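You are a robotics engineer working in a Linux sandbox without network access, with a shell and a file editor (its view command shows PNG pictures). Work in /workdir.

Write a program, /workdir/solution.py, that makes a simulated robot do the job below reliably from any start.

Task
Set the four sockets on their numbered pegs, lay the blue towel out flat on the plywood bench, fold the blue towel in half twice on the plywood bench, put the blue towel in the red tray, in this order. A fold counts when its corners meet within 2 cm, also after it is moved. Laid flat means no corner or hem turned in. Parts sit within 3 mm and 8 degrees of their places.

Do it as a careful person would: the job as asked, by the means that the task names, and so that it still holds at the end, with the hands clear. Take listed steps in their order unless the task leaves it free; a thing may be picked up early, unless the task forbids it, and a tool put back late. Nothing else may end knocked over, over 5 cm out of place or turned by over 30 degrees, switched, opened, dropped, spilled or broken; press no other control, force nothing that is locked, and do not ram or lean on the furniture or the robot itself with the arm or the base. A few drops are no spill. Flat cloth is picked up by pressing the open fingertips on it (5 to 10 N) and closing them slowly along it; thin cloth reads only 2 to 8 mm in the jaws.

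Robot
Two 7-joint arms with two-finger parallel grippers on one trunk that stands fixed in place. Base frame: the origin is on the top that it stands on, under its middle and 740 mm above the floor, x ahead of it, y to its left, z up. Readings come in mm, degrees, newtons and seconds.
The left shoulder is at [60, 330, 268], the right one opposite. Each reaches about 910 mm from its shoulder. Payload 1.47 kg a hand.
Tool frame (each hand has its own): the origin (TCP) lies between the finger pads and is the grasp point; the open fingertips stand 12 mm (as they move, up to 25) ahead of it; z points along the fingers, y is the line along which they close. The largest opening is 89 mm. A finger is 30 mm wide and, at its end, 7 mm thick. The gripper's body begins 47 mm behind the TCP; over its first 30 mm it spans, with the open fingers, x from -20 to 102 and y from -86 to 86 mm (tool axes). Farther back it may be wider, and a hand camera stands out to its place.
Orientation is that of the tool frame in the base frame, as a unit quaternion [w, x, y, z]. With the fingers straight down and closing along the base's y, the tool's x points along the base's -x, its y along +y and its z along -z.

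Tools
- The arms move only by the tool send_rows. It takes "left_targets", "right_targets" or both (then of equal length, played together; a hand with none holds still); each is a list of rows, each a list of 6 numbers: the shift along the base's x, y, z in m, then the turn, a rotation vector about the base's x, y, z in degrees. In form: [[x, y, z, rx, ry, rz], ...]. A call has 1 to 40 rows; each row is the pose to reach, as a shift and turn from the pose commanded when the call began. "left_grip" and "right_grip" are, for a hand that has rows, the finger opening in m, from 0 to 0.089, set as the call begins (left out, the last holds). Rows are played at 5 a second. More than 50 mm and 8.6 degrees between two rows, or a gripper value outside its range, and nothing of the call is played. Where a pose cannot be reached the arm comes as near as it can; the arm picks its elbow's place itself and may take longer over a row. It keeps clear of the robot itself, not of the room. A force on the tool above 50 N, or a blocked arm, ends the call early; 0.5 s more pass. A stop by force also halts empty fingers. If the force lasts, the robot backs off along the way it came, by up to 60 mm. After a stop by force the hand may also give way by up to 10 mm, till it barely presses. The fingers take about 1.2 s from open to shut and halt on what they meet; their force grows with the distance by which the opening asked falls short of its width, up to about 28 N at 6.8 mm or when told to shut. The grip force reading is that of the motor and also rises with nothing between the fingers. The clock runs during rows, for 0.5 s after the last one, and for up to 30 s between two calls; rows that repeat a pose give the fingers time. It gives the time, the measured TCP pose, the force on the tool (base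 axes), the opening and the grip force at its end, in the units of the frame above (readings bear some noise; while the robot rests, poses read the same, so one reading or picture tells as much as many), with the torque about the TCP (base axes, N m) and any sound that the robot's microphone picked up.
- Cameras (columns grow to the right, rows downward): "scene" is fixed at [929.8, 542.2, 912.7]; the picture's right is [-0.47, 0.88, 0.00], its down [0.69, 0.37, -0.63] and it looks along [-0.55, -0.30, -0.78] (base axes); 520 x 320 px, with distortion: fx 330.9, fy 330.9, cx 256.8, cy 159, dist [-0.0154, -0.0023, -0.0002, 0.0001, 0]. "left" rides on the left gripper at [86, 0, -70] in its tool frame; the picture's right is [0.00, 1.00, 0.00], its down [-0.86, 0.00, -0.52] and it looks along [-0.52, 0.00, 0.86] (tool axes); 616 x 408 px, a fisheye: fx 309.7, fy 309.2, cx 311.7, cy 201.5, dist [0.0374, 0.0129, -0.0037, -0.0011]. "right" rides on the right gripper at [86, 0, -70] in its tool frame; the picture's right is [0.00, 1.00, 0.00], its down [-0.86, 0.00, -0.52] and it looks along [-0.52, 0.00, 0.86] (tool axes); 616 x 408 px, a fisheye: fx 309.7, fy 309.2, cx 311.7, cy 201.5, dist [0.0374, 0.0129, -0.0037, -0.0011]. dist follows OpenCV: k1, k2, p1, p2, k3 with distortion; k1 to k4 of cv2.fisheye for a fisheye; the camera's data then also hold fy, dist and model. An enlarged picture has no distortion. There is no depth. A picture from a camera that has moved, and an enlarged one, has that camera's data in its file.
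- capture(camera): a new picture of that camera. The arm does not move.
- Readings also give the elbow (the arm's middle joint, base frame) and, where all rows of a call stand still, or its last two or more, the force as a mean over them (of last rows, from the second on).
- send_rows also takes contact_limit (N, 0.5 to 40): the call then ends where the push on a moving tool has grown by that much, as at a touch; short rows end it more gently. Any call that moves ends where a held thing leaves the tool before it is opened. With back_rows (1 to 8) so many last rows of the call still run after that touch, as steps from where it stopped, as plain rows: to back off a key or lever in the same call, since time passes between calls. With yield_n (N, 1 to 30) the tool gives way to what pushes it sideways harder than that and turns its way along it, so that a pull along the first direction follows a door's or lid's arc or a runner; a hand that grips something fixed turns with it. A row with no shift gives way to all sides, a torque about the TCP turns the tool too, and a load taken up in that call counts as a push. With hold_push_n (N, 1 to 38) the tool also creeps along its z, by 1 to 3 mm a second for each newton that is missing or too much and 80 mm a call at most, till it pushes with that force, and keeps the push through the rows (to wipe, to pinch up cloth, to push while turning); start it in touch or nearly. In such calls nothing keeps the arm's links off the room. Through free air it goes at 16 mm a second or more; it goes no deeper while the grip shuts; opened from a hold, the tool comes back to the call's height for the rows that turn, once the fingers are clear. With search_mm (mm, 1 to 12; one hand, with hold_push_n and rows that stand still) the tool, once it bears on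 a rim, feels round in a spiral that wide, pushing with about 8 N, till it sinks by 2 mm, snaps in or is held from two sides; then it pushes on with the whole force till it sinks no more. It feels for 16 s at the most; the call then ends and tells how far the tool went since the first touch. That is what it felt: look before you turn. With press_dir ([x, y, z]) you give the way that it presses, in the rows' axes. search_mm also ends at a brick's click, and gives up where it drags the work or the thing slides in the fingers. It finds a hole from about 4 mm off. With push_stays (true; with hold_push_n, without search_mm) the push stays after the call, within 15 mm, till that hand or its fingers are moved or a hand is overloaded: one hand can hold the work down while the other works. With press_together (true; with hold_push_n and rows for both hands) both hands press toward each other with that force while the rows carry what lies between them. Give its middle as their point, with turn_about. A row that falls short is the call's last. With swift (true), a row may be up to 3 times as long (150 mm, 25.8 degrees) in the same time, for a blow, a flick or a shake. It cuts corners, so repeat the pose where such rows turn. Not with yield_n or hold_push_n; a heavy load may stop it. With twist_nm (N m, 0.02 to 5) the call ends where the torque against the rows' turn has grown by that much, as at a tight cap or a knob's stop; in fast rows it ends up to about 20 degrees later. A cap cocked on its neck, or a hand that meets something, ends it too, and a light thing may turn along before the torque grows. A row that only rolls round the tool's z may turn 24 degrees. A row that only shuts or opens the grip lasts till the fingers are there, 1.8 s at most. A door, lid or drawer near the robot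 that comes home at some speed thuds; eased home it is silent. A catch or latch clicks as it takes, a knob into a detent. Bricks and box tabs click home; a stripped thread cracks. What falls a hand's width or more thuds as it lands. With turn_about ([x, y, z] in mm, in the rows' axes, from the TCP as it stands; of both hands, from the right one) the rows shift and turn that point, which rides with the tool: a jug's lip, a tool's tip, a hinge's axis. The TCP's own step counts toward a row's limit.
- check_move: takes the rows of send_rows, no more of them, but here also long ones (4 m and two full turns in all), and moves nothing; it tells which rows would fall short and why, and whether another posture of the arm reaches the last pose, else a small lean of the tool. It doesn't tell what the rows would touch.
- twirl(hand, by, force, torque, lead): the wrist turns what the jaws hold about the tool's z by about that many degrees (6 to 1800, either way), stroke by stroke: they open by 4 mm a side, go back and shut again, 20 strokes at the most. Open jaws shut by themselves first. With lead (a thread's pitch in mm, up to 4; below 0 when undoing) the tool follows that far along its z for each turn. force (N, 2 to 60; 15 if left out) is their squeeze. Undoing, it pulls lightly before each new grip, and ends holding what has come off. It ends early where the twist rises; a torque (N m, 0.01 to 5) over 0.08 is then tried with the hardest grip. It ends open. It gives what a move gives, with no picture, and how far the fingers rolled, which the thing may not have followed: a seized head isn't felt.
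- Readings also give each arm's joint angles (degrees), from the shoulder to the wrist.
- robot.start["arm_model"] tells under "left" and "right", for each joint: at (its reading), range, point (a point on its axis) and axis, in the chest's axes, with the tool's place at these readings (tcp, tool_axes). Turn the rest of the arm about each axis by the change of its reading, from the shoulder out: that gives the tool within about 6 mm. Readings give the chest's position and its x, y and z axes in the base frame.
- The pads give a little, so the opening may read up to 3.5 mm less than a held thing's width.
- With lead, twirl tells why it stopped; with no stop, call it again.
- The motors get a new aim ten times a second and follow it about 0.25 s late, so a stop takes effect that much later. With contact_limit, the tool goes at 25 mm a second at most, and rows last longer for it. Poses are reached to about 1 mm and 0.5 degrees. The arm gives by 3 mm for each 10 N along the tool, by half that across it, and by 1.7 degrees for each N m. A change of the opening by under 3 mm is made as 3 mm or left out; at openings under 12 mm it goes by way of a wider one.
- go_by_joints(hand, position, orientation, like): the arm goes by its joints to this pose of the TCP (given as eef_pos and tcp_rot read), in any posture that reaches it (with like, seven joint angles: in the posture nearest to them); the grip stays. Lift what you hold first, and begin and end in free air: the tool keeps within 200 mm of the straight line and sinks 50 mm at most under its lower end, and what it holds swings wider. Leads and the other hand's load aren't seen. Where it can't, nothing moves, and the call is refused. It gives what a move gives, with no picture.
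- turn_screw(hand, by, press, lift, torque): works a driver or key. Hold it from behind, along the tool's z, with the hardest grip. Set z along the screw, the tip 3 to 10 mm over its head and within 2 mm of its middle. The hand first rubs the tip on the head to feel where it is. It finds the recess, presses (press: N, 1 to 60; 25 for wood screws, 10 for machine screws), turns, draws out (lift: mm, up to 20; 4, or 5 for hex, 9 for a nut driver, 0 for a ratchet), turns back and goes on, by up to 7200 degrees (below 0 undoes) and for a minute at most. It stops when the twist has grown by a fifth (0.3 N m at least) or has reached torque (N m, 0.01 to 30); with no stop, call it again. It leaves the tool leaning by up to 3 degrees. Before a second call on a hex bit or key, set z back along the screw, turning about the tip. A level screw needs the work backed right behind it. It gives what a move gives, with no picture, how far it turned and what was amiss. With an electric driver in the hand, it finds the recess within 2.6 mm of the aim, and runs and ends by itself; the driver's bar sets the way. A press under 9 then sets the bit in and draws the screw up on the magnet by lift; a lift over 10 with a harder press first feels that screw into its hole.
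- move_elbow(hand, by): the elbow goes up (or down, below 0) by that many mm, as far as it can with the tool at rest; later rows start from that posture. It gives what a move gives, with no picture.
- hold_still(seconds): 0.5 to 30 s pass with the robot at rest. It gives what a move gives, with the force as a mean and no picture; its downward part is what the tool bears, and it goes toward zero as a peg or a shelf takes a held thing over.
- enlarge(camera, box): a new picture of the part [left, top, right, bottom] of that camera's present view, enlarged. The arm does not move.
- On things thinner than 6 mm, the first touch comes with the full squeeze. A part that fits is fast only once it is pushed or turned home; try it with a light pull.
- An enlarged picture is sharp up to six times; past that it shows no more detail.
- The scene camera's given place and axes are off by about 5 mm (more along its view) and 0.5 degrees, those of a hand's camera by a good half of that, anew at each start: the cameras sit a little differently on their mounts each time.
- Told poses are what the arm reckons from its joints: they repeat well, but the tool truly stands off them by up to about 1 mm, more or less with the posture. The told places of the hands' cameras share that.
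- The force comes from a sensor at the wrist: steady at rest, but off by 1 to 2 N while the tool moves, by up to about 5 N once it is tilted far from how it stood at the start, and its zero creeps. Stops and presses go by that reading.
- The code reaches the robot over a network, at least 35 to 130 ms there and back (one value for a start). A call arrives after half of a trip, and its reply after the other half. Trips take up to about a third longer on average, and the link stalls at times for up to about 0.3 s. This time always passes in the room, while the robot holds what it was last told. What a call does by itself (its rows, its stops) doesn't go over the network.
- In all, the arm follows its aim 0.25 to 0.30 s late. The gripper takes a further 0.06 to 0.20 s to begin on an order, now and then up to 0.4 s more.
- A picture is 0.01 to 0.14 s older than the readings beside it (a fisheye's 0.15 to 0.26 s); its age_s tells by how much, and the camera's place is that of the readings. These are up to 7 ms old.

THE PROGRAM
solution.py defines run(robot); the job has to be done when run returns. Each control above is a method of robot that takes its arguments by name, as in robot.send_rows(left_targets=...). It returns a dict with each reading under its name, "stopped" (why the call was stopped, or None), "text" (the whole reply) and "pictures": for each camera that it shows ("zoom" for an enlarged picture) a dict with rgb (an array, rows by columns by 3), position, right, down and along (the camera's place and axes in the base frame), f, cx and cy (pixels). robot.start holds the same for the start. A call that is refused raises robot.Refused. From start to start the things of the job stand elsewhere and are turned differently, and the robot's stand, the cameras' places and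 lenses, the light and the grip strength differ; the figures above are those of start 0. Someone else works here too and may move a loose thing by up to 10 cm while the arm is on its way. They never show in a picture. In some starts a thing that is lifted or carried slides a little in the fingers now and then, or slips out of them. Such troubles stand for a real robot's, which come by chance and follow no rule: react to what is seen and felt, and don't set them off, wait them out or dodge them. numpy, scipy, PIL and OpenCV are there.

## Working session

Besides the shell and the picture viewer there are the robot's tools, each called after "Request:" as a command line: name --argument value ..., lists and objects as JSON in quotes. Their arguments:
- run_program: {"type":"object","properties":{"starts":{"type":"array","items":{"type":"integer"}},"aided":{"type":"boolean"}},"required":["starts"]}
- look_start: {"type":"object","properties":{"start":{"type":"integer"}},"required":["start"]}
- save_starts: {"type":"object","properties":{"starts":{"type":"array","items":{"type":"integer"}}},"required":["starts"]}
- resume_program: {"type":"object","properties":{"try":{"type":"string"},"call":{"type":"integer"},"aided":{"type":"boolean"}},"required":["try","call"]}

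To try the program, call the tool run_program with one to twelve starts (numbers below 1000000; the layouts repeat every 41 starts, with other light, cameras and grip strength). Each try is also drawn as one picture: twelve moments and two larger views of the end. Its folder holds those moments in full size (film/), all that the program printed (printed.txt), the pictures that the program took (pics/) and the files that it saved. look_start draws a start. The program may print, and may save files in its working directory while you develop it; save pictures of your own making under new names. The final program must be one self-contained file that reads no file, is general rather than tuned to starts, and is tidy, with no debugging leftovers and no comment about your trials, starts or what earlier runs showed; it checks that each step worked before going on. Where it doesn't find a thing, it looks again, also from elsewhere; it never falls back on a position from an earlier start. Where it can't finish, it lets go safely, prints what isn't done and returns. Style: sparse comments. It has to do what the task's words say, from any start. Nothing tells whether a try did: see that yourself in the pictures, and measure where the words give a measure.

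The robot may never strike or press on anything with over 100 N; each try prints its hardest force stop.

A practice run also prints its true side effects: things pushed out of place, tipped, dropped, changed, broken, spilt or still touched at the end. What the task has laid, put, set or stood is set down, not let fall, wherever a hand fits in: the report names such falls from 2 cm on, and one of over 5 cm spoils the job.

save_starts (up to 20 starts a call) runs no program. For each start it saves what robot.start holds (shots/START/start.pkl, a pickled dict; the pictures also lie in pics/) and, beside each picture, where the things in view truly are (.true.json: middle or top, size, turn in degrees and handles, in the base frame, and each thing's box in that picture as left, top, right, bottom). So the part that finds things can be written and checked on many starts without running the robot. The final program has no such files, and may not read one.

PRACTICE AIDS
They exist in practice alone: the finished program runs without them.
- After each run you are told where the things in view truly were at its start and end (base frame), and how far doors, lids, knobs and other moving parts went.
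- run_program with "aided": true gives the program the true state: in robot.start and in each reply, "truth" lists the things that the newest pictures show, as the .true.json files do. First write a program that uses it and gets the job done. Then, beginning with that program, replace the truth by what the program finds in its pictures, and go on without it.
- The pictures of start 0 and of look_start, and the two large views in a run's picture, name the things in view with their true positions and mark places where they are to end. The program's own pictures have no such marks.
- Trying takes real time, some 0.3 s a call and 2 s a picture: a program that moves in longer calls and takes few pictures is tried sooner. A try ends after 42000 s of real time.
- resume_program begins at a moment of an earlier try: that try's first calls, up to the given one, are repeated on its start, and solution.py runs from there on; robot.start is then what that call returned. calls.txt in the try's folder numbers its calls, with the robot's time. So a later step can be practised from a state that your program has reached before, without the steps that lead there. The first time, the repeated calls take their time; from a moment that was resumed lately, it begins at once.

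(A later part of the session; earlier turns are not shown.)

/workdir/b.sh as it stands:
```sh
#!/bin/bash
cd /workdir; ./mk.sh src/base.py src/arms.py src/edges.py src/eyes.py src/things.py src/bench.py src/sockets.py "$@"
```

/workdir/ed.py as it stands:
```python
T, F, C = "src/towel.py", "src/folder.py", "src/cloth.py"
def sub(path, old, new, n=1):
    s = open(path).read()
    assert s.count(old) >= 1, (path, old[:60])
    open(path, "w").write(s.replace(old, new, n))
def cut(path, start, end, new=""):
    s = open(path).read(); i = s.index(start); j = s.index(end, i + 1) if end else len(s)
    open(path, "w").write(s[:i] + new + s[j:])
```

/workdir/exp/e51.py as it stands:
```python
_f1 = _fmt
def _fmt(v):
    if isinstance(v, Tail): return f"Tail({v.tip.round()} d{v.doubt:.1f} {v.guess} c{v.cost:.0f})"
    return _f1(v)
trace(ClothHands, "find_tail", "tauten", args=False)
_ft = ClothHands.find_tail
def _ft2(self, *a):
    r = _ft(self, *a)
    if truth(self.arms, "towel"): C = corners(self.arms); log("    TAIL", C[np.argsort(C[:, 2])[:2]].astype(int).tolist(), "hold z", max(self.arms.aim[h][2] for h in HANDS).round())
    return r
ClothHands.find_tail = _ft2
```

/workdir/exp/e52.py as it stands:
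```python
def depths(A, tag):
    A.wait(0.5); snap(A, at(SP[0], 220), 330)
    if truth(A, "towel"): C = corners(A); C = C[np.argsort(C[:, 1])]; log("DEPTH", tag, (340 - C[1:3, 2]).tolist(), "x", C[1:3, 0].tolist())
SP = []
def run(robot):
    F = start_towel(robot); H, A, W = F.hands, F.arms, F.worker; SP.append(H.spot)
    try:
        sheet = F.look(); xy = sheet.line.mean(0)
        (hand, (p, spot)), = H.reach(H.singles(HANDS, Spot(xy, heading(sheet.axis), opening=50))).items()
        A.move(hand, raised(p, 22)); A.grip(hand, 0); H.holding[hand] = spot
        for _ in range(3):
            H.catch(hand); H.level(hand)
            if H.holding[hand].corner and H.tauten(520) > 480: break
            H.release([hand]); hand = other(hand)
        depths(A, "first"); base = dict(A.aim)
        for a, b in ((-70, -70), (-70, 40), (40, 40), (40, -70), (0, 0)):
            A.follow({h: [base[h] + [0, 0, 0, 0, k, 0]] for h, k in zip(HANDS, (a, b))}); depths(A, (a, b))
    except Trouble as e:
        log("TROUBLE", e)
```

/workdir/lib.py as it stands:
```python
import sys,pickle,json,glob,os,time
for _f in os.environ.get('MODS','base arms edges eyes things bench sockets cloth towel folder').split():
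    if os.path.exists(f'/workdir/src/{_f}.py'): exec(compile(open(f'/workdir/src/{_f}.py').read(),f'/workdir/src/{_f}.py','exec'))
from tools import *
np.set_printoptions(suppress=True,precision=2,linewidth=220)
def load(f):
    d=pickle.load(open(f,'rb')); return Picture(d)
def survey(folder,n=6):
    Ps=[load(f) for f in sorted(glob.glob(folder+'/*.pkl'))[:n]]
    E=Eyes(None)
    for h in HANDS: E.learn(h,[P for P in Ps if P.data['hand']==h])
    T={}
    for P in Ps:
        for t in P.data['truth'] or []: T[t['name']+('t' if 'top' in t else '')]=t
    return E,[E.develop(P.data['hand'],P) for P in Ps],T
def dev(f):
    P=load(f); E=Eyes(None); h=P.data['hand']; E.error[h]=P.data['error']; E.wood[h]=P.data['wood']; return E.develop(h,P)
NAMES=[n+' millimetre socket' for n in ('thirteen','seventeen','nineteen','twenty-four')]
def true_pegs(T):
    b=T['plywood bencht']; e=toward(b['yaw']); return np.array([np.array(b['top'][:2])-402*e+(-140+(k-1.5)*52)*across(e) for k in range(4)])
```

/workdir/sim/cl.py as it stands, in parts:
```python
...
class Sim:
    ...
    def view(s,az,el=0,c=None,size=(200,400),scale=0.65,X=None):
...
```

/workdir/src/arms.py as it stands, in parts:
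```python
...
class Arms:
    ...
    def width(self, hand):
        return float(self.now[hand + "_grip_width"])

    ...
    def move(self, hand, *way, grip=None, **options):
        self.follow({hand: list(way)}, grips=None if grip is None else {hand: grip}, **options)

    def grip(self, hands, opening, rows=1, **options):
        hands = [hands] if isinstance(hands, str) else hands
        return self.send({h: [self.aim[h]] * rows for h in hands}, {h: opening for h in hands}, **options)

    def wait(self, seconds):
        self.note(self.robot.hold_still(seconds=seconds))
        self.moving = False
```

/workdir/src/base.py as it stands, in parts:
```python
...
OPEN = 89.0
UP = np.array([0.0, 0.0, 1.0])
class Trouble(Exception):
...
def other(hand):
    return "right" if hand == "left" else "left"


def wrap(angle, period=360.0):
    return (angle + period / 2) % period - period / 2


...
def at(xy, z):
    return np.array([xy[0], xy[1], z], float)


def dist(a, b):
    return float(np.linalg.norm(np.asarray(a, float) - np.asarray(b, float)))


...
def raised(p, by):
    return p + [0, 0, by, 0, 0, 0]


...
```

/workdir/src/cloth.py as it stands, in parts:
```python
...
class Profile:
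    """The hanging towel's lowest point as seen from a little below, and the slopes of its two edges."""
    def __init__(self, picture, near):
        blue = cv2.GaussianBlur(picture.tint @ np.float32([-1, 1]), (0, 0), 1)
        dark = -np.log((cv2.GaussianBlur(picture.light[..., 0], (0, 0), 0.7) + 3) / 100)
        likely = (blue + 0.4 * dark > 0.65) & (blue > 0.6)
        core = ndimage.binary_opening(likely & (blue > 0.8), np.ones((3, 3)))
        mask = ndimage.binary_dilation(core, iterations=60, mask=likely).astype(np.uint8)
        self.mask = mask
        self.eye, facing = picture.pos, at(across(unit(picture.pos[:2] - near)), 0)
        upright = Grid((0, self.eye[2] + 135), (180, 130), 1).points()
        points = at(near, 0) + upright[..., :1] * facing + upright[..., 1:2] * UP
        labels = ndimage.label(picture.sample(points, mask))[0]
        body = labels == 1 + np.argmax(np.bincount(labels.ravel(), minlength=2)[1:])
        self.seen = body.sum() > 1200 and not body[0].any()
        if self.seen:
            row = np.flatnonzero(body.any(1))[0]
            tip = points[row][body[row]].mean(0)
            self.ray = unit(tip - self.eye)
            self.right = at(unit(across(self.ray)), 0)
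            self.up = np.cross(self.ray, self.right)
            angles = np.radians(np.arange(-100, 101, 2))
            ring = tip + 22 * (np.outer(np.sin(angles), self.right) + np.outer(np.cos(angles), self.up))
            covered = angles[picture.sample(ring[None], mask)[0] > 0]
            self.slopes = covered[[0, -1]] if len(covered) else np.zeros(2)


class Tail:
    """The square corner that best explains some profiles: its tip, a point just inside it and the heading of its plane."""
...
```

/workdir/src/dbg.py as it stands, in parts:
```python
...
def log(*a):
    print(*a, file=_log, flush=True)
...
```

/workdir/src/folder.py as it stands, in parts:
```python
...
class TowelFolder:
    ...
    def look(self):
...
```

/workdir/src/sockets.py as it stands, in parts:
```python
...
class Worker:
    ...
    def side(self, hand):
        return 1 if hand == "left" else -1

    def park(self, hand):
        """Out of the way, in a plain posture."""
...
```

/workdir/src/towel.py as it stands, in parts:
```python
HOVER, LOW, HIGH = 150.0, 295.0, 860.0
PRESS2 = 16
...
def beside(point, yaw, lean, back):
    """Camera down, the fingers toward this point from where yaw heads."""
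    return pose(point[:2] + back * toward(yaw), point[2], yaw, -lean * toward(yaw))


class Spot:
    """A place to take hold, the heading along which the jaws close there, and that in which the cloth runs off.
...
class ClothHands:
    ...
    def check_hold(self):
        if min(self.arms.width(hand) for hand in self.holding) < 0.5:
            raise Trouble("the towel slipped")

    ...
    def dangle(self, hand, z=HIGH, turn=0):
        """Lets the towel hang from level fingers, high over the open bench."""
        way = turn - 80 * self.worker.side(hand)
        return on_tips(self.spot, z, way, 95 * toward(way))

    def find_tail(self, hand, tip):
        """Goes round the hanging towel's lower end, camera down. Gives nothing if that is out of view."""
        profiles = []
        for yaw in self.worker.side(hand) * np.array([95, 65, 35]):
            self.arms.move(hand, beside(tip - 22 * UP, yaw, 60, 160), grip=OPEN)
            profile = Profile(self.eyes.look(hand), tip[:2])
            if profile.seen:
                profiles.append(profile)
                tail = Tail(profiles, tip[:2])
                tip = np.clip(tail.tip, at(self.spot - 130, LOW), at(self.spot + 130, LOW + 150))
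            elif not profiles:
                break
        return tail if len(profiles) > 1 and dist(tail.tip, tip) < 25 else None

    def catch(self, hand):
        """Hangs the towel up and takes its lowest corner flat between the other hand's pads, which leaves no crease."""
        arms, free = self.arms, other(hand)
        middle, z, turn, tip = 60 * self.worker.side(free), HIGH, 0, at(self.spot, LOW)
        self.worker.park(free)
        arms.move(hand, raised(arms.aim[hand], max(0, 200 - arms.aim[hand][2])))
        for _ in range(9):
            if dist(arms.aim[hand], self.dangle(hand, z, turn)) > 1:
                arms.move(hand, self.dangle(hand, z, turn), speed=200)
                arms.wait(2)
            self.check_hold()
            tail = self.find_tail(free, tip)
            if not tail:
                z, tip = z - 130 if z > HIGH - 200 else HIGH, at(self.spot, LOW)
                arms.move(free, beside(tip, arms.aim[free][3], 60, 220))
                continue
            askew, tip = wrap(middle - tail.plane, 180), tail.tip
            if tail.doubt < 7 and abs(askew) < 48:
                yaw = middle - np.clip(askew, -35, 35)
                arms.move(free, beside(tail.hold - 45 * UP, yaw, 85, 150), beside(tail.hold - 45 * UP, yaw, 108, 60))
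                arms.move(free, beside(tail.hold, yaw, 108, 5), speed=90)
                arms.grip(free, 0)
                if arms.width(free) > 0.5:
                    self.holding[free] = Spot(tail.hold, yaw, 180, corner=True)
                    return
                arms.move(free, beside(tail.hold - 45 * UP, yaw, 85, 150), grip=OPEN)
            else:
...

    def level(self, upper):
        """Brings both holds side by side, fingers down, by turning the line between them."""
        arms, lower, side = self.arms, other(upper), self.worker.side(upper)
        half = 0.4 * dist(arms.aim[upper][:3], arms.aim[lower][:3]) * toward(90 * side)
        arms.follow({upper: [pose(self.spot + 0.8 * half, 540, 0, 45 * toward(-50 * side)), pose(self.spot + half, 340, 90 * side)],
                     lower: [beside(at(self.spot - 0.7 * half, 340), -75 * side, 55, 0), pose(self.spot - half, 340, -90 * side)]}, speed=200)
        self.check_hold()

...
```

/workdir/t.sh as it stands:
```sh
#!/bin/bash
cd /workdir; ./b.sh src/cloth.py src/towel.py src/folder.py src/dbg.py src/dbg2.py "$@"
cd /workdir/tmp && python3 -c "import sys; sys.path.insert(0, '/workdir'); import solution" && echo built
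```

View /workdir/tmp/m.png

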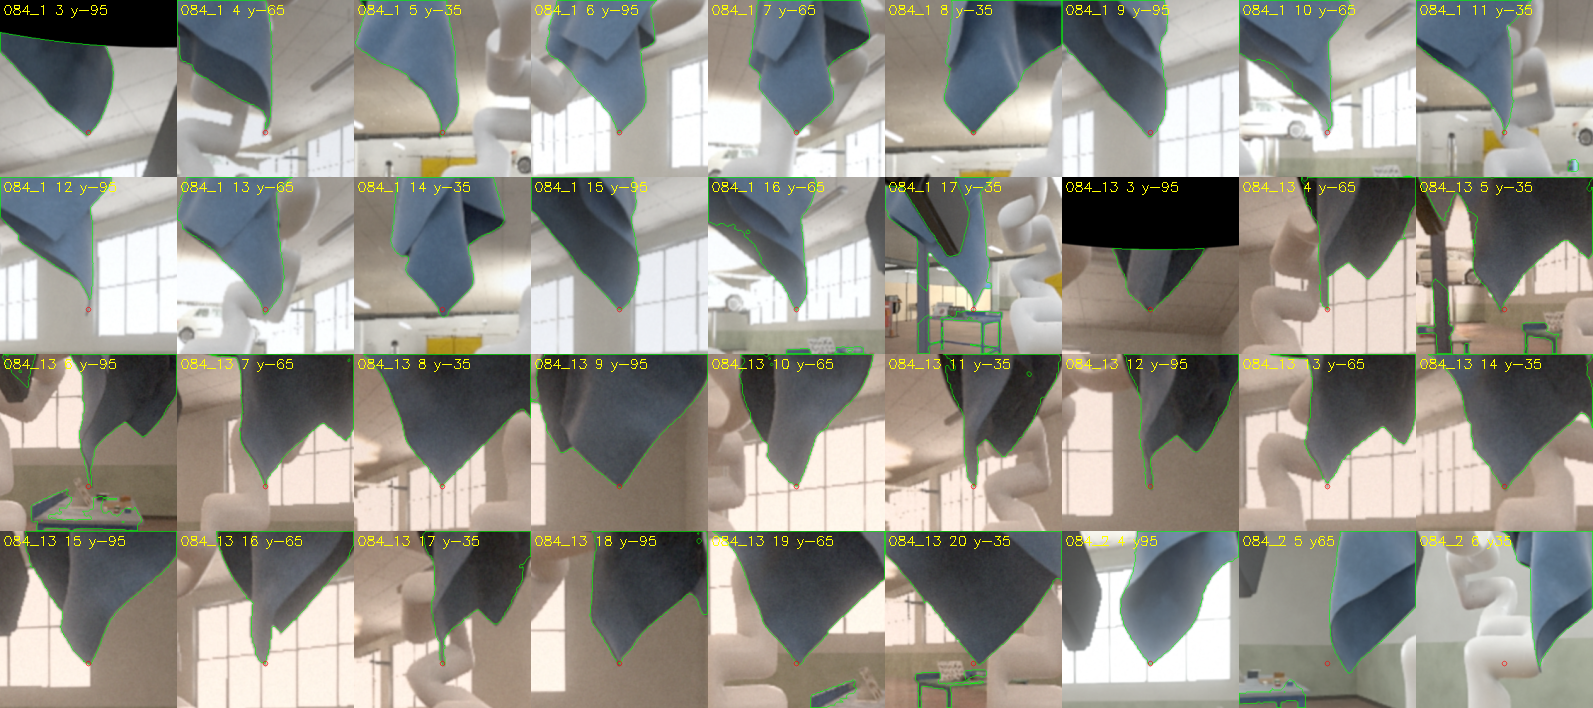

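```bash
cd /workdir && python3 - <<'E'
from ed import *
sub(C, "        core = ndimage.binary_opening(likely", "        likely[240:, abs(np.arange(picture.w) - picture.c[0]) > 95] = False\n        core = ndimage.binary_opening(likely")
sub(C, "body.sum() > 1200", "body.sum() > 500")
sub(T, "HOVER, LOW, HIGH = 150.0, 295.0, 860.0", "HOVER, LOW, HIGH = 150.0, 280.0, 860.0")
cut(T, "    def find_tail(", "    def level(", '''    def find_tail(self, hand, tip):
        """Goes round the hanging towel's lower end, camera down. Gives nothing if that is out of view."""
        profiles = []
        for yaw in sorted(self.worker.side(hand) * np.array([100, 70, 40]), key=lambda yaw: abs(yaw - self.arms.aim[hand][3])):
            self.arms.move(hand, beside(tip - 28 * UP, yaw, 60, 160), grip=OPEN)
            profile = Profile(self.eyes.look(hand), tip[:2])
            if profile.seen:
                profiles.append(profile)
                tail = Tail(profiles, tip[:2])
                tip = np.clip(tail.tip, at(self.spot - 130, LOW), at(self.spot + 130, LOW + 170))
            elif not profiles:
                break
        return tail if len(profiles) > 1 and dist(tail.tip, tip) < 1 else None

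    def catch(self, hand):
        """Hangs the towel up and takes its lowest corner flat between the other hand's pads, which leaves no crease."""
        arms, free = self.arms, other(hand)
        heights = itertools.cycle((HIGH, 760, 660) if self.holding[hand].corner else (690, HIGH, 770, 600))
        middle, z, turn, tip = 65 * self.worker.side(free), next(heights), 0, at(self.spot, LOW + 50)
        self.worker.park(free)
        arms.move(hand, raised(arms.aim[hand], max(0, 200 - arms.aim[hand][2])))
        for _ in range(9):
            if dist(arms.aim[hand], self.dangle(hand, z, turn)) > 1:
                arms.move(hand, self.dangle(hand, z, turn), speed=200)
                arms.wait(1.5)
            self.check_hold()
            tail = self.find_tail(free, tip)
            if not tail:
                z, tip = next(heights), at(self.spot, LOW + 50)
                arms.move(free, beside(tip, arms.aim[free][3], 60, 220))
                continue
            askew, tip = wrap(middle - tail.plane, 180), tail.tip
            if tail.doubt < 7 and abs(askew) < 55:
                yaw = middle - np.clip(askew, -40, 40)
                arms.move(free, beside(tail.hold - 45 * UP, yaw, 85, 150), beside(tail.hold - 45 * UP, yaw, 108, 60))
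                arms.move(free, beside(tail.hold, yaw, 108, 5), speed=90)
                arms.grip(free, 0)
                if arms.width(free) > 0.5:
                    self.holding[free] = Spot(tail.hold, yaw, 180, corner=True)
                    return
                arms.move(free, beside(tail.hold - 45 * UP, yaw, 85, 150), grip=OPEN)
            else:
                more = min((np.clip(turn + askew + k, -45, 45) - turn for k in (0, 180, -180)), key=lambda t: abs(wrap(askew - t, 180)))
                turn, tip = turn + more, at(self.spot, 0) + Rotation.from_euler("z", more, degrees=True).apply(tip - at(self.spot, 0))
        raise Trouble("no corner was caught")

''')
E
./t.sh exp/e51.py exp/e52.py
```

```text
built
```

Request:
run_program --starts '[1,13,2,0,7,21]' --aided true

```text
start 1: the program ran to its end; ended at 120 s after 71 calls; force stops 0; side effects: shop towel is still touched; picture: runs/085_start1/film.png
truly, at the start (base frame, mm): thirteen millimetre socket middle [214.0, 53.0, 19.0], turned 105.0 degrees; seventeen millimetre socket middle [307.0, 3.0, 19.0], turned -24.0 degrees; nineteen millimetre socket middle [269.0, -128.0, 19.0], turned 45.0 degrees; twenty-four millimetre socket middle [165.0, 97.0, 19.0], turned -89.0 degrees; blue towel middle [378.0, 228.0, 15.0], its own corners [[322.0, 214.0, 1.0], [474.0, 193.0, 1.0], [456.0, 256.0, 13.0], [237.0, 257.0, 1.0]], 25% lying open; plywood bench top [318.0, 247.0, 0.0], turned 45.0 degrees; red tray top [630.0, 457.0, 4.0], turned 27.0 degrees; red tray middle [630.0, 457.0, 15.0], turned 27.0 degrees
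truly, at the end (base frame, mm): thirteen millimetre socket middle [214.0, 53.0, 19.0], turned 105.0 degrees; seventeen millimetre socket middle [307.0, 3.0, 19.0], turned -24.0 degrees; nineteen millimetre socket middle [269.0, -128.0, 19.0], turned 45.0 degrees; twenty-four millimetre socket middle [165.0, 97.0, 19.0], turned -89.0 degrees; blue towel middle [302.0, 22.0, 279.0], its own corners [[300.0, -248.0, 356.0], [290.0, 147.0, 135.0], [300.0, 301.0, 341.0], [312.0, -66.0, 140.0]], 17% lying open; plywood bench top [318.0, 247.0, 0.0], turned 45.0 degrees; red tray top [630.0, 457.0, 4.0], turned 27.0 degrees

start 13: the program ran to its end; ended at 133 s after 81 calls; force stops 0; side effects: shop towel is still touched; picture: runs/085_start13/film.png
truly, at the start (base frame, mm): thirteen millimetre socket middle [444.0, -233.0, 19.0], turned 101.0 degrees; seventeen millimetre socket middle [431.0, -165.0, 19.0], turned -53.0 degrees; nineteen millimetre socket middle [367.0, -175.0, 19.0], turned -102.0 degrees; twenty-four millimetre socket middle [262.0, -132.0, 19.0], turned -151.0 degrees; blue towel middle [294.0, 134.0, 15.0], its own corners [[261.0, 77.0, 2.0], [385.0, 172.0, 1.0], [333.0, 204.0, 15.0], [176.0, 36.0, 1.0]], 25% lying open; plywood bench top [150.0, 100.0, 0.0], turned 90.0 degrees; red tray top [254.0, 539.0, 4.0], turned 78.0 degrees; red tray middle [254.0, 539.0, 15.0], turned 78.0 degrees
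truly, at the end (base frame, mm): thirteen millimetre socket middle [444.0, -233.0, 19.0], turned 101.0 degrees; seventeen millimetre socket middle [431.0, -165.0, 19.0], turned -53.0 degrees; nineteen millimetre socket middle [367.0, -175.0, 19.0], turned -102.0 degrees; twenty-four millimetre socket middle [262.0, -132.0, 19.0], turned -151.0 degrees; blue towel middle [295.0, -4.0, 277.0], its own corners [[300.0, -280.0, 341.0], [288.0, 102.0, 152.0], [301.0, 280.0, 338.0], [306.0, -120.0, 127.0]], 16% lying open; plywood bench top [150.0, 100.0, 0.0], turned 90.0 degrees; red tray top [254.0, 539.0, 4.0], turned 78.0 degrees; red tray middle [254.0, 539.0, 15.0], turned 78.0 degrees

start 2: the program ran to its end; ended at 126 s after 105 calls; force stops 0; side effects: shop towel is still touched; picture: runs/085_start2/film.png
truly, at the start (base frame, mm): thirteen millimetre socket middle [350.0, 121.0, 19.0], turned 144.0 degrees; seventeen millimetre socket middle [129.0, 98.0, 19.0], turned 173.0 degrees; nineteen millimetre socket middle [217.0, -82.0, 19.0], turned 142.0 degrees; twenty-four millimetre socket middle [267.0, -21.0, 19.0], turned 171.0 degrees; blue towel middle [246.0, -216.0, 15.0], its own corners [[253.0, -162.0, 1.0], [166.0, -295.0, 1.0], [230.0, -305.0, 19.0], [325.0, -88.0, 1.0]], 26% lying open; plywood bench top [300.0, -250.0, 0.0], turned -90.0 degrees; red tray top [208.0, -663.0, 4.0], turned -92.0 degrees; red tray middle [208.0, -663.0, 15.0], turned -92.0 degrees
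truly, at the end (base frame, mm): thirteen millimetre socket middle [350.0, 121.0, 19.0], turned 144.0 degrees; seventeen millimetre socket middle [129.0, 98.0, 19.0], turned 173.0 degrees; nineteen millimetre socket middle [217.0, -82.0, 19.0], turned 142.0 degrees; twenty-four millimetre socket middle [267.0, -21.0, 19.0], turned 171.0 degrees; blue towel middle [313.0, -53.0, 530.0], its own corners [[383.0, -52.0, 353.0], [317.0, -62.0, 383.0], [296.0, -41.0, 497.0], [332.0, -93.0, 462.0]], 11% lying open; plywood bench top [300.0, -250.0, 0.0], turned -90.0 degrees; red tray top [208.0, -663.0, 4.0], turned -92.0 degrees

start 0: the program ran to its end; ended at 111 s after 82 calls; force stops 0; side effects: shop towel is still touched; picture: runs/085_start0/film.png
truly, at the start (base frame, mm): thirteen millimetre socket middle [221.0, 5.0, 19.0], turned 171.0 degrees; seventeen millimetre socket middle [188.0, -43.0, 19.0], turned -121.0 degrees; nineteen millimetre socket middle [294.0, -32.0, 19.0], turned 137.0 degrees; twenty-four millimetre socket middle [128.0, 136.0, 19.0], turned -59.0 degrees; blue towel middle [443.0, 139.0, 16.0], its own corners [[408.0, 83.0, 1.0], [549.0, 162.0, 1.0], [514.0, 208.0, 23.0], [303.0, 75.0, 1.0]], 28% lying open; plywood bench top [318.0, 247.0, 0.0], turned 45.0 degrees; red tray top [542.0, 450.0, 4.0], turned 56.0 degrees; red tray middle [542.0, 450.0, 15.0], turned 56.0 degrees
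truly, at the end (base frame, mm): thirteen millimetre socket middle [221.0, 5.0, 19.0], turned 171.0 degrees; seventeen millimetre socket middle [188.0, -43.0, 19.0], turned -121.0 degrees; nineteen millimetre socket middle [294.0, -32.0, 19.0], turned 137.0 degrees; twenty-four millimetre socket middle [128.0, 136.0, 19.0], turned -59.0 degrees; blue towel middle [297.0, 7.0, 588.0], its own corners [[297.0, -1.0, 879.0], [337.0, 22.0, 435.0], [305.0, 15.0, 335.0], [356.0, 3.0, 608.0]], 9% lying open; plywood bench top [318.0, 247.0, 0.0], turned 45.0 degrees; red tray top [542.0, 450.0, 4.0], turned 56.0 degrees

start 7: the program ran to its end; ended at 170 s after 125 calls; force stops 0; side effects: shop towel is still touched; picture: runs/085_start7/film.png
truly, at the start (base frame, mm): thirteen millimetre socket middle [75.0, 16.0, 19.0], turned 43.0 degrees; seventeen millimetre socket middle [285.0, -185.0, 19.0], turned -86.0 degrees; nineteen millimetre socket middle [129.0, 147.0, 19.0], turned 145.0 degrees; twenty-four millimetre socket middle [236.0, -88.0, 19.0], turned -150.0 degrees; blue towel middle [381.0, 144.0, 16.0], its own corners [[342.0, 88.0, 1.0], [489.0, 168.0, 1.0], [450.0, 202.0, 24.0], [233.0, 94.0, 1.0]], 26% lying open; plywood bench top [318.0, 247.0, 0.0], turned 45.0 degrees; red tray top [602.0, 400.0, 4.0], turned 60.0 degrees; red tray middle [602.0, 400.0, 15.0], turned 60.0 degrees
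truly, at the end (base frame, mm): thirteen millimetre socket middle [75.0, 16.0, 19.0], turned 43.0 degrees; seventeen millimetre socket middle [285.0, -185.0, 19.0], turned -86.0 degrees; nineteen millimetre socket middle [129.0, 147.0, 19.0], turned 145.0 degrees; twenty-four millimetre socket middle [236.0, -88.0, 19.0], turned -150.0 degrees; blue towel middle [306.0, 19.0, 585.0], its own corners [[300.0, 22.0, 877.0], [268.0, 64.0, 429.0], [343.0, 36.0, 332.0], [343.0, -6.0, 599.0]], 10% lying open; plywood bench top [318.0, 247.0, 0.0], turned 45.0 degrees; red tray top [602.0, 400.0, 4.0], turned 60.0 degrees

start 21: the program ran to its end; ended at 165 s after 122 calls; force stops 0; side effects: shop towel is still touched; picture: runs/085_start21/film.png
truly, at the start (base frame, mm): thirteen millimetre socket middle [201.0, -143.0, 19.0], turned -180.0 degrees; seventeen millimetre socket middle [111.0, -35.0, 19.0], turned -163.0 degrees; nineteen millimetre socket middle [179.0, -80.0, 19.0], turned 21.0 degrees; twenty-four millimetre socket middle [3.0, -168.0, 19.0], turned 146.0 degrees; blue towel middle [233.0, 107.0, 15.0], its own corners [[260.0, 45.0, 1.0], [274.0, 206.0, 1.0], [219.0, 193.0, 26.0], [201.0, -44.0, 1.0]], 26% lying open; plywood bench top [150.0, 100.0, 0.0], turned 90.0 degrees; red tray top [193.0, 534.0, 4.0], turned 83.0 degrees
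truly, at the end (base frame, mm): thirteen millimetre socket middle [201.0, -143.0, 19.0], turned -180.0 degrees; seventeen millimetre socket middle [111.0, -35.0, 19.0], turned -163.0 degrees; nineteen millimetre socket middle [179.0, -80.0, 19.0], turned 21.0 degrees; twenty-four millimetre socket middle [3.0, -168.0, 19.0], turned 146.0 degrees; blue towel middle [297.0, 7.0, 586.0], its own corners [[298.0, 10.0, 878.0], [213.0, -8.0, 437.0], [308.0, 0.0, 331.0], [273.0, 26.0, 598.0]], 10% lying open; plywood bench top [150.0, 100.0, 0.0], turned 90.0 degrees; red tray top [193.0, 534.0, 4.0], turned 83.0 degrees
```

```bash
cd /workdir && cat > tmp/ct.sh <<'E'
for d in /workdir/runs/$1_start*; do echo == $d; grep -E "find_tail|TAIL|TROUBLE|HALT|tauten|DEPTH|': 0}" $d/log.txt | sed -E 's/ cpu[0-9.]+\] find_tail  ->/]/; s/ F \[.*\] w / w /; s/ q \[.*//; s/\], \[[^]]*\]\] hold z/]/; s/HALT stopped in row.*force on the tool changed.*/TOUCH/' | awk '/TAIL/{printf " %s\n",$0;next} /^\[.*(Tail|None)/{printf "%s",$0;next} {print}' | sed -E 's/ +/ /g'| uniq | cut -c1-150; done
E
bash tmp/ct.sh 085
```

```text
== /workdir/runs/085_start0
 {'left': 0} l t 31.2 [424.4 135.9 45.5] [-24. 0. 0.] w 7.6 20.3
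[48.0 #11] Tail([321. -31. 375.] d9.6 [ 5 0 -16 45] c7) TAIL [[322, -41, 366] 688.0
[59.0 #14] Tail([267. -33. 368.] d3.2 [95 0 16 45] c8) TAIL [[264, -34, 364] 688.0
 {'right': 0} r t 65.5 [267. -32.7 386.8] [-85. -9. 108.] w 1.6 27.7
[97.9 #17] Tail([326. -0. 347.] d0.2 [120 8 16 45] c4) TAIL [[327, -2, 348] 858.0
[108.9 #20] Tail([310. -7. 352.] d9.7 [125 16 8 37] c6) TAIL [[305, -15, 347] 858.0
 HALT right hand out of reach, approached as far as the arm can r t 111.2 [297.2 2.9 857.4] [82. 9. 67.] w 1.6 28.1
TROUBLE a move was cut short: right hand out of reach, approached as far as the arm can
== /workdir/runs/085_start1
 {'left': 0} l t 24.0 [365.4 232.1 46.3] [-59. 0. 0.] w 4.0 8.0
[42.5 #4] Tail([329. -34. 373.] d5.0 [165 24 16 45] c8) TAIL [[331, -36, 373] 688.0
 {'right': 0} r t 50.9 [329.3 -27.5 390.5] [-25. -98. 46.] w 2.1 27.9
[81.6 #7] Tail([258. -15. 341.] d0.9 [20 -8 16 45] c4) TAIL [[258, -16, 341] 858.0
 {'left': 0} l t 89.3 [266.3 -8.1 358.9] [ 25. -98. -46.] w 1.5 27.8
[98.5 #7 cpu0.0] tauten -> 520.00
DEPTH first [194.0, 201.0] x [314.0, 290.0]
DEPTH (-70, -70) [191.0, 207.0] x [285.0, 295.0]
DEPTH (-70, 40) [200.0, 219.0] x [318.0, 313.0]
DEPTH (40, 40) [192.0, 200.0] x [325.0, 307.0]
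DEPTH (40, -70) [184.0, 191.0] x [291.0, 296.0]
DEPTH (0, 0) [200.0, 205.0] x [312.0, 290.0]
== /workdir/runs/085_start13
 {'left': 0} l t 21.9 [281.4 125.7 45.8] [-68. 0. 0.] w 1.6 26.2
[39.0 #4] Tail([331. -33. 334.] d0.9 [120 -8 8 45] c3) TAIL [[332, -33, 333] 688.0
 {'right': 0} r t 45.4 [329.8 -36.6 352.5] [-60. -54. 94.] w 2.0 26.5
[78.8 #7] Tail([305. -38. 347.] d2.0 [170 0 -8 45] c2) TAIL [[305, -38, 347] 858.0
[92.6 #10] Tail([332. -22. 347.] d2.0 [35 -8 8 45] c2) TAIL [[330, -22, 346] 858.0
 {'left': 0} l t 99.5 [336.9 -15.6 366.1] [ 35. -88. -62.] w 2.0 25.9
[110.4 #10 cpu0.0] tauten -> 520.00
DEPTH first [211.0, 161.0] x [308.0, 311.0]
DEPTH (-70, -70) [192.0, 157.0] x [278.0, 279.0]
DEPTH (-70, 40) [210.0, 166.0] x [299.0, 291.0]
DEPTH (40, 40) [214.0, 191.0] x [308.0, 302.0]
DEPTH (40, -70) [194.0, 186.0] x [286.0, 280.0]
DEPTH (0, 0) [213.0, 188.0] x [306.0, 288.0]
== /workdir/runs/085_start2
 {'right': 0} r t 26.4 [ 254.8 -207.9 48.3] [113. 5. -11.] w 2.5 4.2
[43.9 #4] Tail([310. -34. 377.] d6.6 [155 -16 8 45] c7) TAIL [[358, 1, 359] 688.0
[55.6 #7] Tail([371. -57. 368.] d10.2 [175 0 16 37] c9) TAIL [[383, -53, 355] 688.0
[69.6 #10] Tail([319. 19. 353.] d1.2 [165 -24 8 45] c5) TAIL [[321, 21, 353] 688.0
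[83.6 #13] Tail([371. -60. 360.] d9.7 [ 85 -16 16 45] c11) TAIL [[383, -52, 353] 688.0
[91.8 #16] Tail([371. -62. 361.] d9.4 [ 90 -16 8 45] c9) TAIL [[383, -52, 353] 688.0
[101.6 #19] Tail([371. -61. 360.] d9.1 [80 -8 16 45] c10) TAIL [[383, -52, 353] 688.0
[110.0 #22] Tail([371. -62. 361.] d8.4 [85 -8 16 45] c8) TAIL [[383, -52, 353] 688.0
[118.4 #25] Tail([370. -61. 361.] d11.2 [ 85 -16 8 45] c11) TAIL [[383, -52, 353] 688.0
[126.0 #28] Tail([371. -62. 361.] d9.0 [ 90 -16 16 45] c9) TAIL [[383, -52, 353] 688.0
TROUBLE no corner was caught
== /workdir/runs/085_start21
 {'right': 0} r t 37.8 [231.4 95.7 46.2] [27. 0. 0.] w 2.0 23.9
[57.0 #11] Tail([260. -20. 325.] d0.1 [145 8 0 45] c2) TAIL [[260, -19, 325] 688.0
[68.9 #14] Tail([259. 23. 328.] d4.1 [120 8 -8 37] c3) TAIL [[259, 24, 325] 688.0
[83.1 #17] Tail([282. -40. 326.] d2.5 [15 -8 0 45] c2) TAIL [[282, -40, 324] 688.0
 {'left': 0} l t 91.3 [286.2 -35.1 344.9] [ 25. -98. -46.] w 2.0 23.9
[125.7 #20] Tail([314. 8. 345.] d0.5 [ 45 -16 8 45] c4) TAIL [[314, 6, 344] 858.0
[137.6 #23] Tail([306. 5. 348.] d10.5 [70 0 8 45] c12) TAIL [[307, 7, 343] 858.0
[146.2 #26] Tail([306. 5. 348.] d9.7 [70 -8 8 45] c12) TAIL [[306, 7, 343] 858.0
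[154.8 #29] Tail([305. 5. 347.] d7.8 [90 -8 16 45] c11) TAIL [[306, 6, 343] 858.0
[162.5 #32] Tail([306. 7. 348.] d9.4 [65 -8 8 45] c11) TAIL [[306, 7, 343] 858.0
 HALT left hand out of reach, approached as far as the arm can l t 165.2 [297. 16.8 857.9] [-82. 9. -67.] w 1.5 23.9
TROUBLE a move was cut short: left hand out of reach, approached as far as the arm can
== /workdir/runs/085_start7
 {'left': 0} l t 35.9 [366.8 139.6 46.5] [-35. 0. 0.] w 3.2 4.7
[46.7 #9] None TAIL [[347, 7, 449] 688.0
[54.0 #10] None TAIL [[346, 7, 619] 858.0
[60.6 #11] None TAIL [[346, 7, 529] 768.0
[74.2 #14] Tail([348. 7. 360.] d0.7 [170 -8 -8 45] c1) TAIL [[346, 7, 359] 598.0
[85.5 #17] Tail([328. -64. 345.] d8.5 [50 0 -8 45] c9) TAIL [[325, -18, 356] 598.0
[98.8 #20] Tail([340. 20. 355.] d0.1 [25 8 8 45] c1) TAIL [[338, 20, 353] 598.0
[111.8 #23] Tail([320. -50. 344.] d6.5 [120 0 0 45] c11) TAIL [[317, -18, 353] 598.0
 {'right': 0} r t 118.2 [322. -54.4 362.4] [-60. -54. 94.] w 2.1 24.9
[153.0 #26] Tail([322. 60. 330.] d0.7 [145 -8 -16 45] c3) TAIL [[322, 60, 332] 858.0
[165.3 #29] Tail([341. 35. 332.] d1.2 [110 -8 -8 45] c4) TAIL [[343, 35, 332] 858.0
 HALT left hand out of reach, approached as far as the arm can l t 169.7 [306.3 154.6 305.4] [105. 24. -87.] w 88.7 0.0
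TROUBLE a move was cut short: left hand out of reach, approached as far as the arm can
```

```bash
cd /workdir && grep -B3 -A1 "HALT" runs/085_start{0,21,7}/log.txt | grep -E "HALT|q \[" | cut -c1-260; python3 tmp/te.py 085_0:9-11,18-20 085_2:2-4,5-7,11-13,8-10 085_21:21-23,18-20,12-14 085_7:15-17,21-23,12-14
```

```text
runs/085_start0/log.txt-    {'left': 89.0}  l t 107.8 [432.4  97.1 326.8] [ 40. -46. -39.] F [ 0.3  0.3 -0.3] w 88.8 0.1 q [-19  19  32  93  38 107  55] ez 529.9
runs/085_start0/log.txt:   HALT right hand out of reach, approached as far as the arm can   r t 111.2 [297.2   2.9 857.4] [82.  9. 67.] F [0.4 0.7 0.3] w 1.6 28.1 q [  4   9  43  22  29  92 -20] ez 551.2
runs/085_start21/log.txt-    {'right': 89.0}  r t 161.4 [ 277.1 -152.2  321.8] [-100.   10.   59.] F [ 0.2 -0.2  0.2] w 88.9 0.0 q [-12 -65   2 165  62  86  81] ez 438.9
runs/085_start21/log.txt:   HALT left hand out of reach, approached as far as the arm can   l t 165.2 [297.   16.8 857.9] [-82.   9. -67.] F [-0.1 -0.2 -1. ] w 1.5 23.9 q [ 51   7 -46  24  70 100 -27] ez 555.2
runs/085_start7/log.txt-    {'left': 89.0}  l t 164.2 [463.8 136.9 304.8] [ 40. -46. -39.] F [ 0.9  0.4 -0.6] w 88.7 0.0 q [  7  23  -4  86  42 116  45] ez 515.9
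runs/085_start7/log.txt:   HALT left hand out of reach, approached as far as the arm can   l t 169.7 [306.3 154.6 305.4] [105.  24. -87.] F [ 0.   0.4 -0.9] w 88.7 0.0 q [-28 -48   6 176  89 100  51] ez 502.0
085_0 9-11 [322. -31. 375.] [322.0, -41.0, 366.0] d9.6 [  5   0 -16  45] c8.5 [[-54.0, 72.0], [-16.0, 60.0], [-40.0, 58.0]]
085_0 18-20 [310.  -7. 352.] [305.0, -15.0, 347.0] d9.6 [125  16   8  37] c5.6 [[-6.0, 40.0], [-24.0, 34.0], [-40.0, 26.0]]
085_2 2-4 [310. -34. 377.] [358.0, 1.0, 359.0] d6.3 [160 -16   8  45] c7.2 [[-58.0, 48.0], [-56.0, 52.0], [-52.0, 48.0]]
085_2 5-7 [372. -56. 367.] [383.0, -53.0, 355.0] d10.3 [175   0  16  37] c8.2 [[-52.0, 26.0], [-34.0, 20.0], [-50.0, 20.0]]
085_2 11-13 [371. -61. 360.] [383.0, -52.0, 353.0] d9.4 [130   8   8  37] c11.3 [[-18.0, 28.0], [-34.0, -18.0], [-52.0, 28.0]]
085_2 8-10 [319.  19. 353.] [321.0, 21.0, 353.0] d1.1 [165 -24   8  45] c5.0 [[-48.0, 52.0], [-58.0, 48.0], [-58.0, 36.0]]
085_21 21-23 [306.   6. 349.] [307.0, 7.0, 343.0] d10.3 [70  0  8 45] c12.0 [[-14.0, 48.0], [-62.0, 22.0], [-44.0, 34.0]]
085_21 18-20 [314.   7. 345.] [314.0, 6.0, 344.0] d0.6 [ 45 -16   8  45] c3.5 [[-56.0, 42.0], [-60.0, 50.0], [-42.0, 34.0]]
085_21 12-14 [258.  24. 328.] [259.0, 24.0, 325.0] d3.9 [120   8  -8  37] c3.3 [[-2.0, 38.0], [-14.0, 42.0], [-32.0, 50.0]]
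085_7 15-17 [328. -63. 345.] [325.0, -18.0, 356.0] d8.6 [50  0 -8 45] c9.1 [[-36.0, 60.0], [-6.0, 34.0], [-30.0, 36.0]]
085_7 21-23 [320. -50. 344.] [317.0, -18.0, 353.0] d6.9 [50  0 -8 45] c10.8 [[-38.0, 64.0], [-6.0, 32.0], [-28.0, 36.0]]
085_7 12-14 [347.   7. 360.] [346.0, 7.0, 359.0] d0.4 [170  -8  -8  45] c1.2 [[-48.0, 38.0], [-54.0, 34.0], [-22.0, 34.0]]
```

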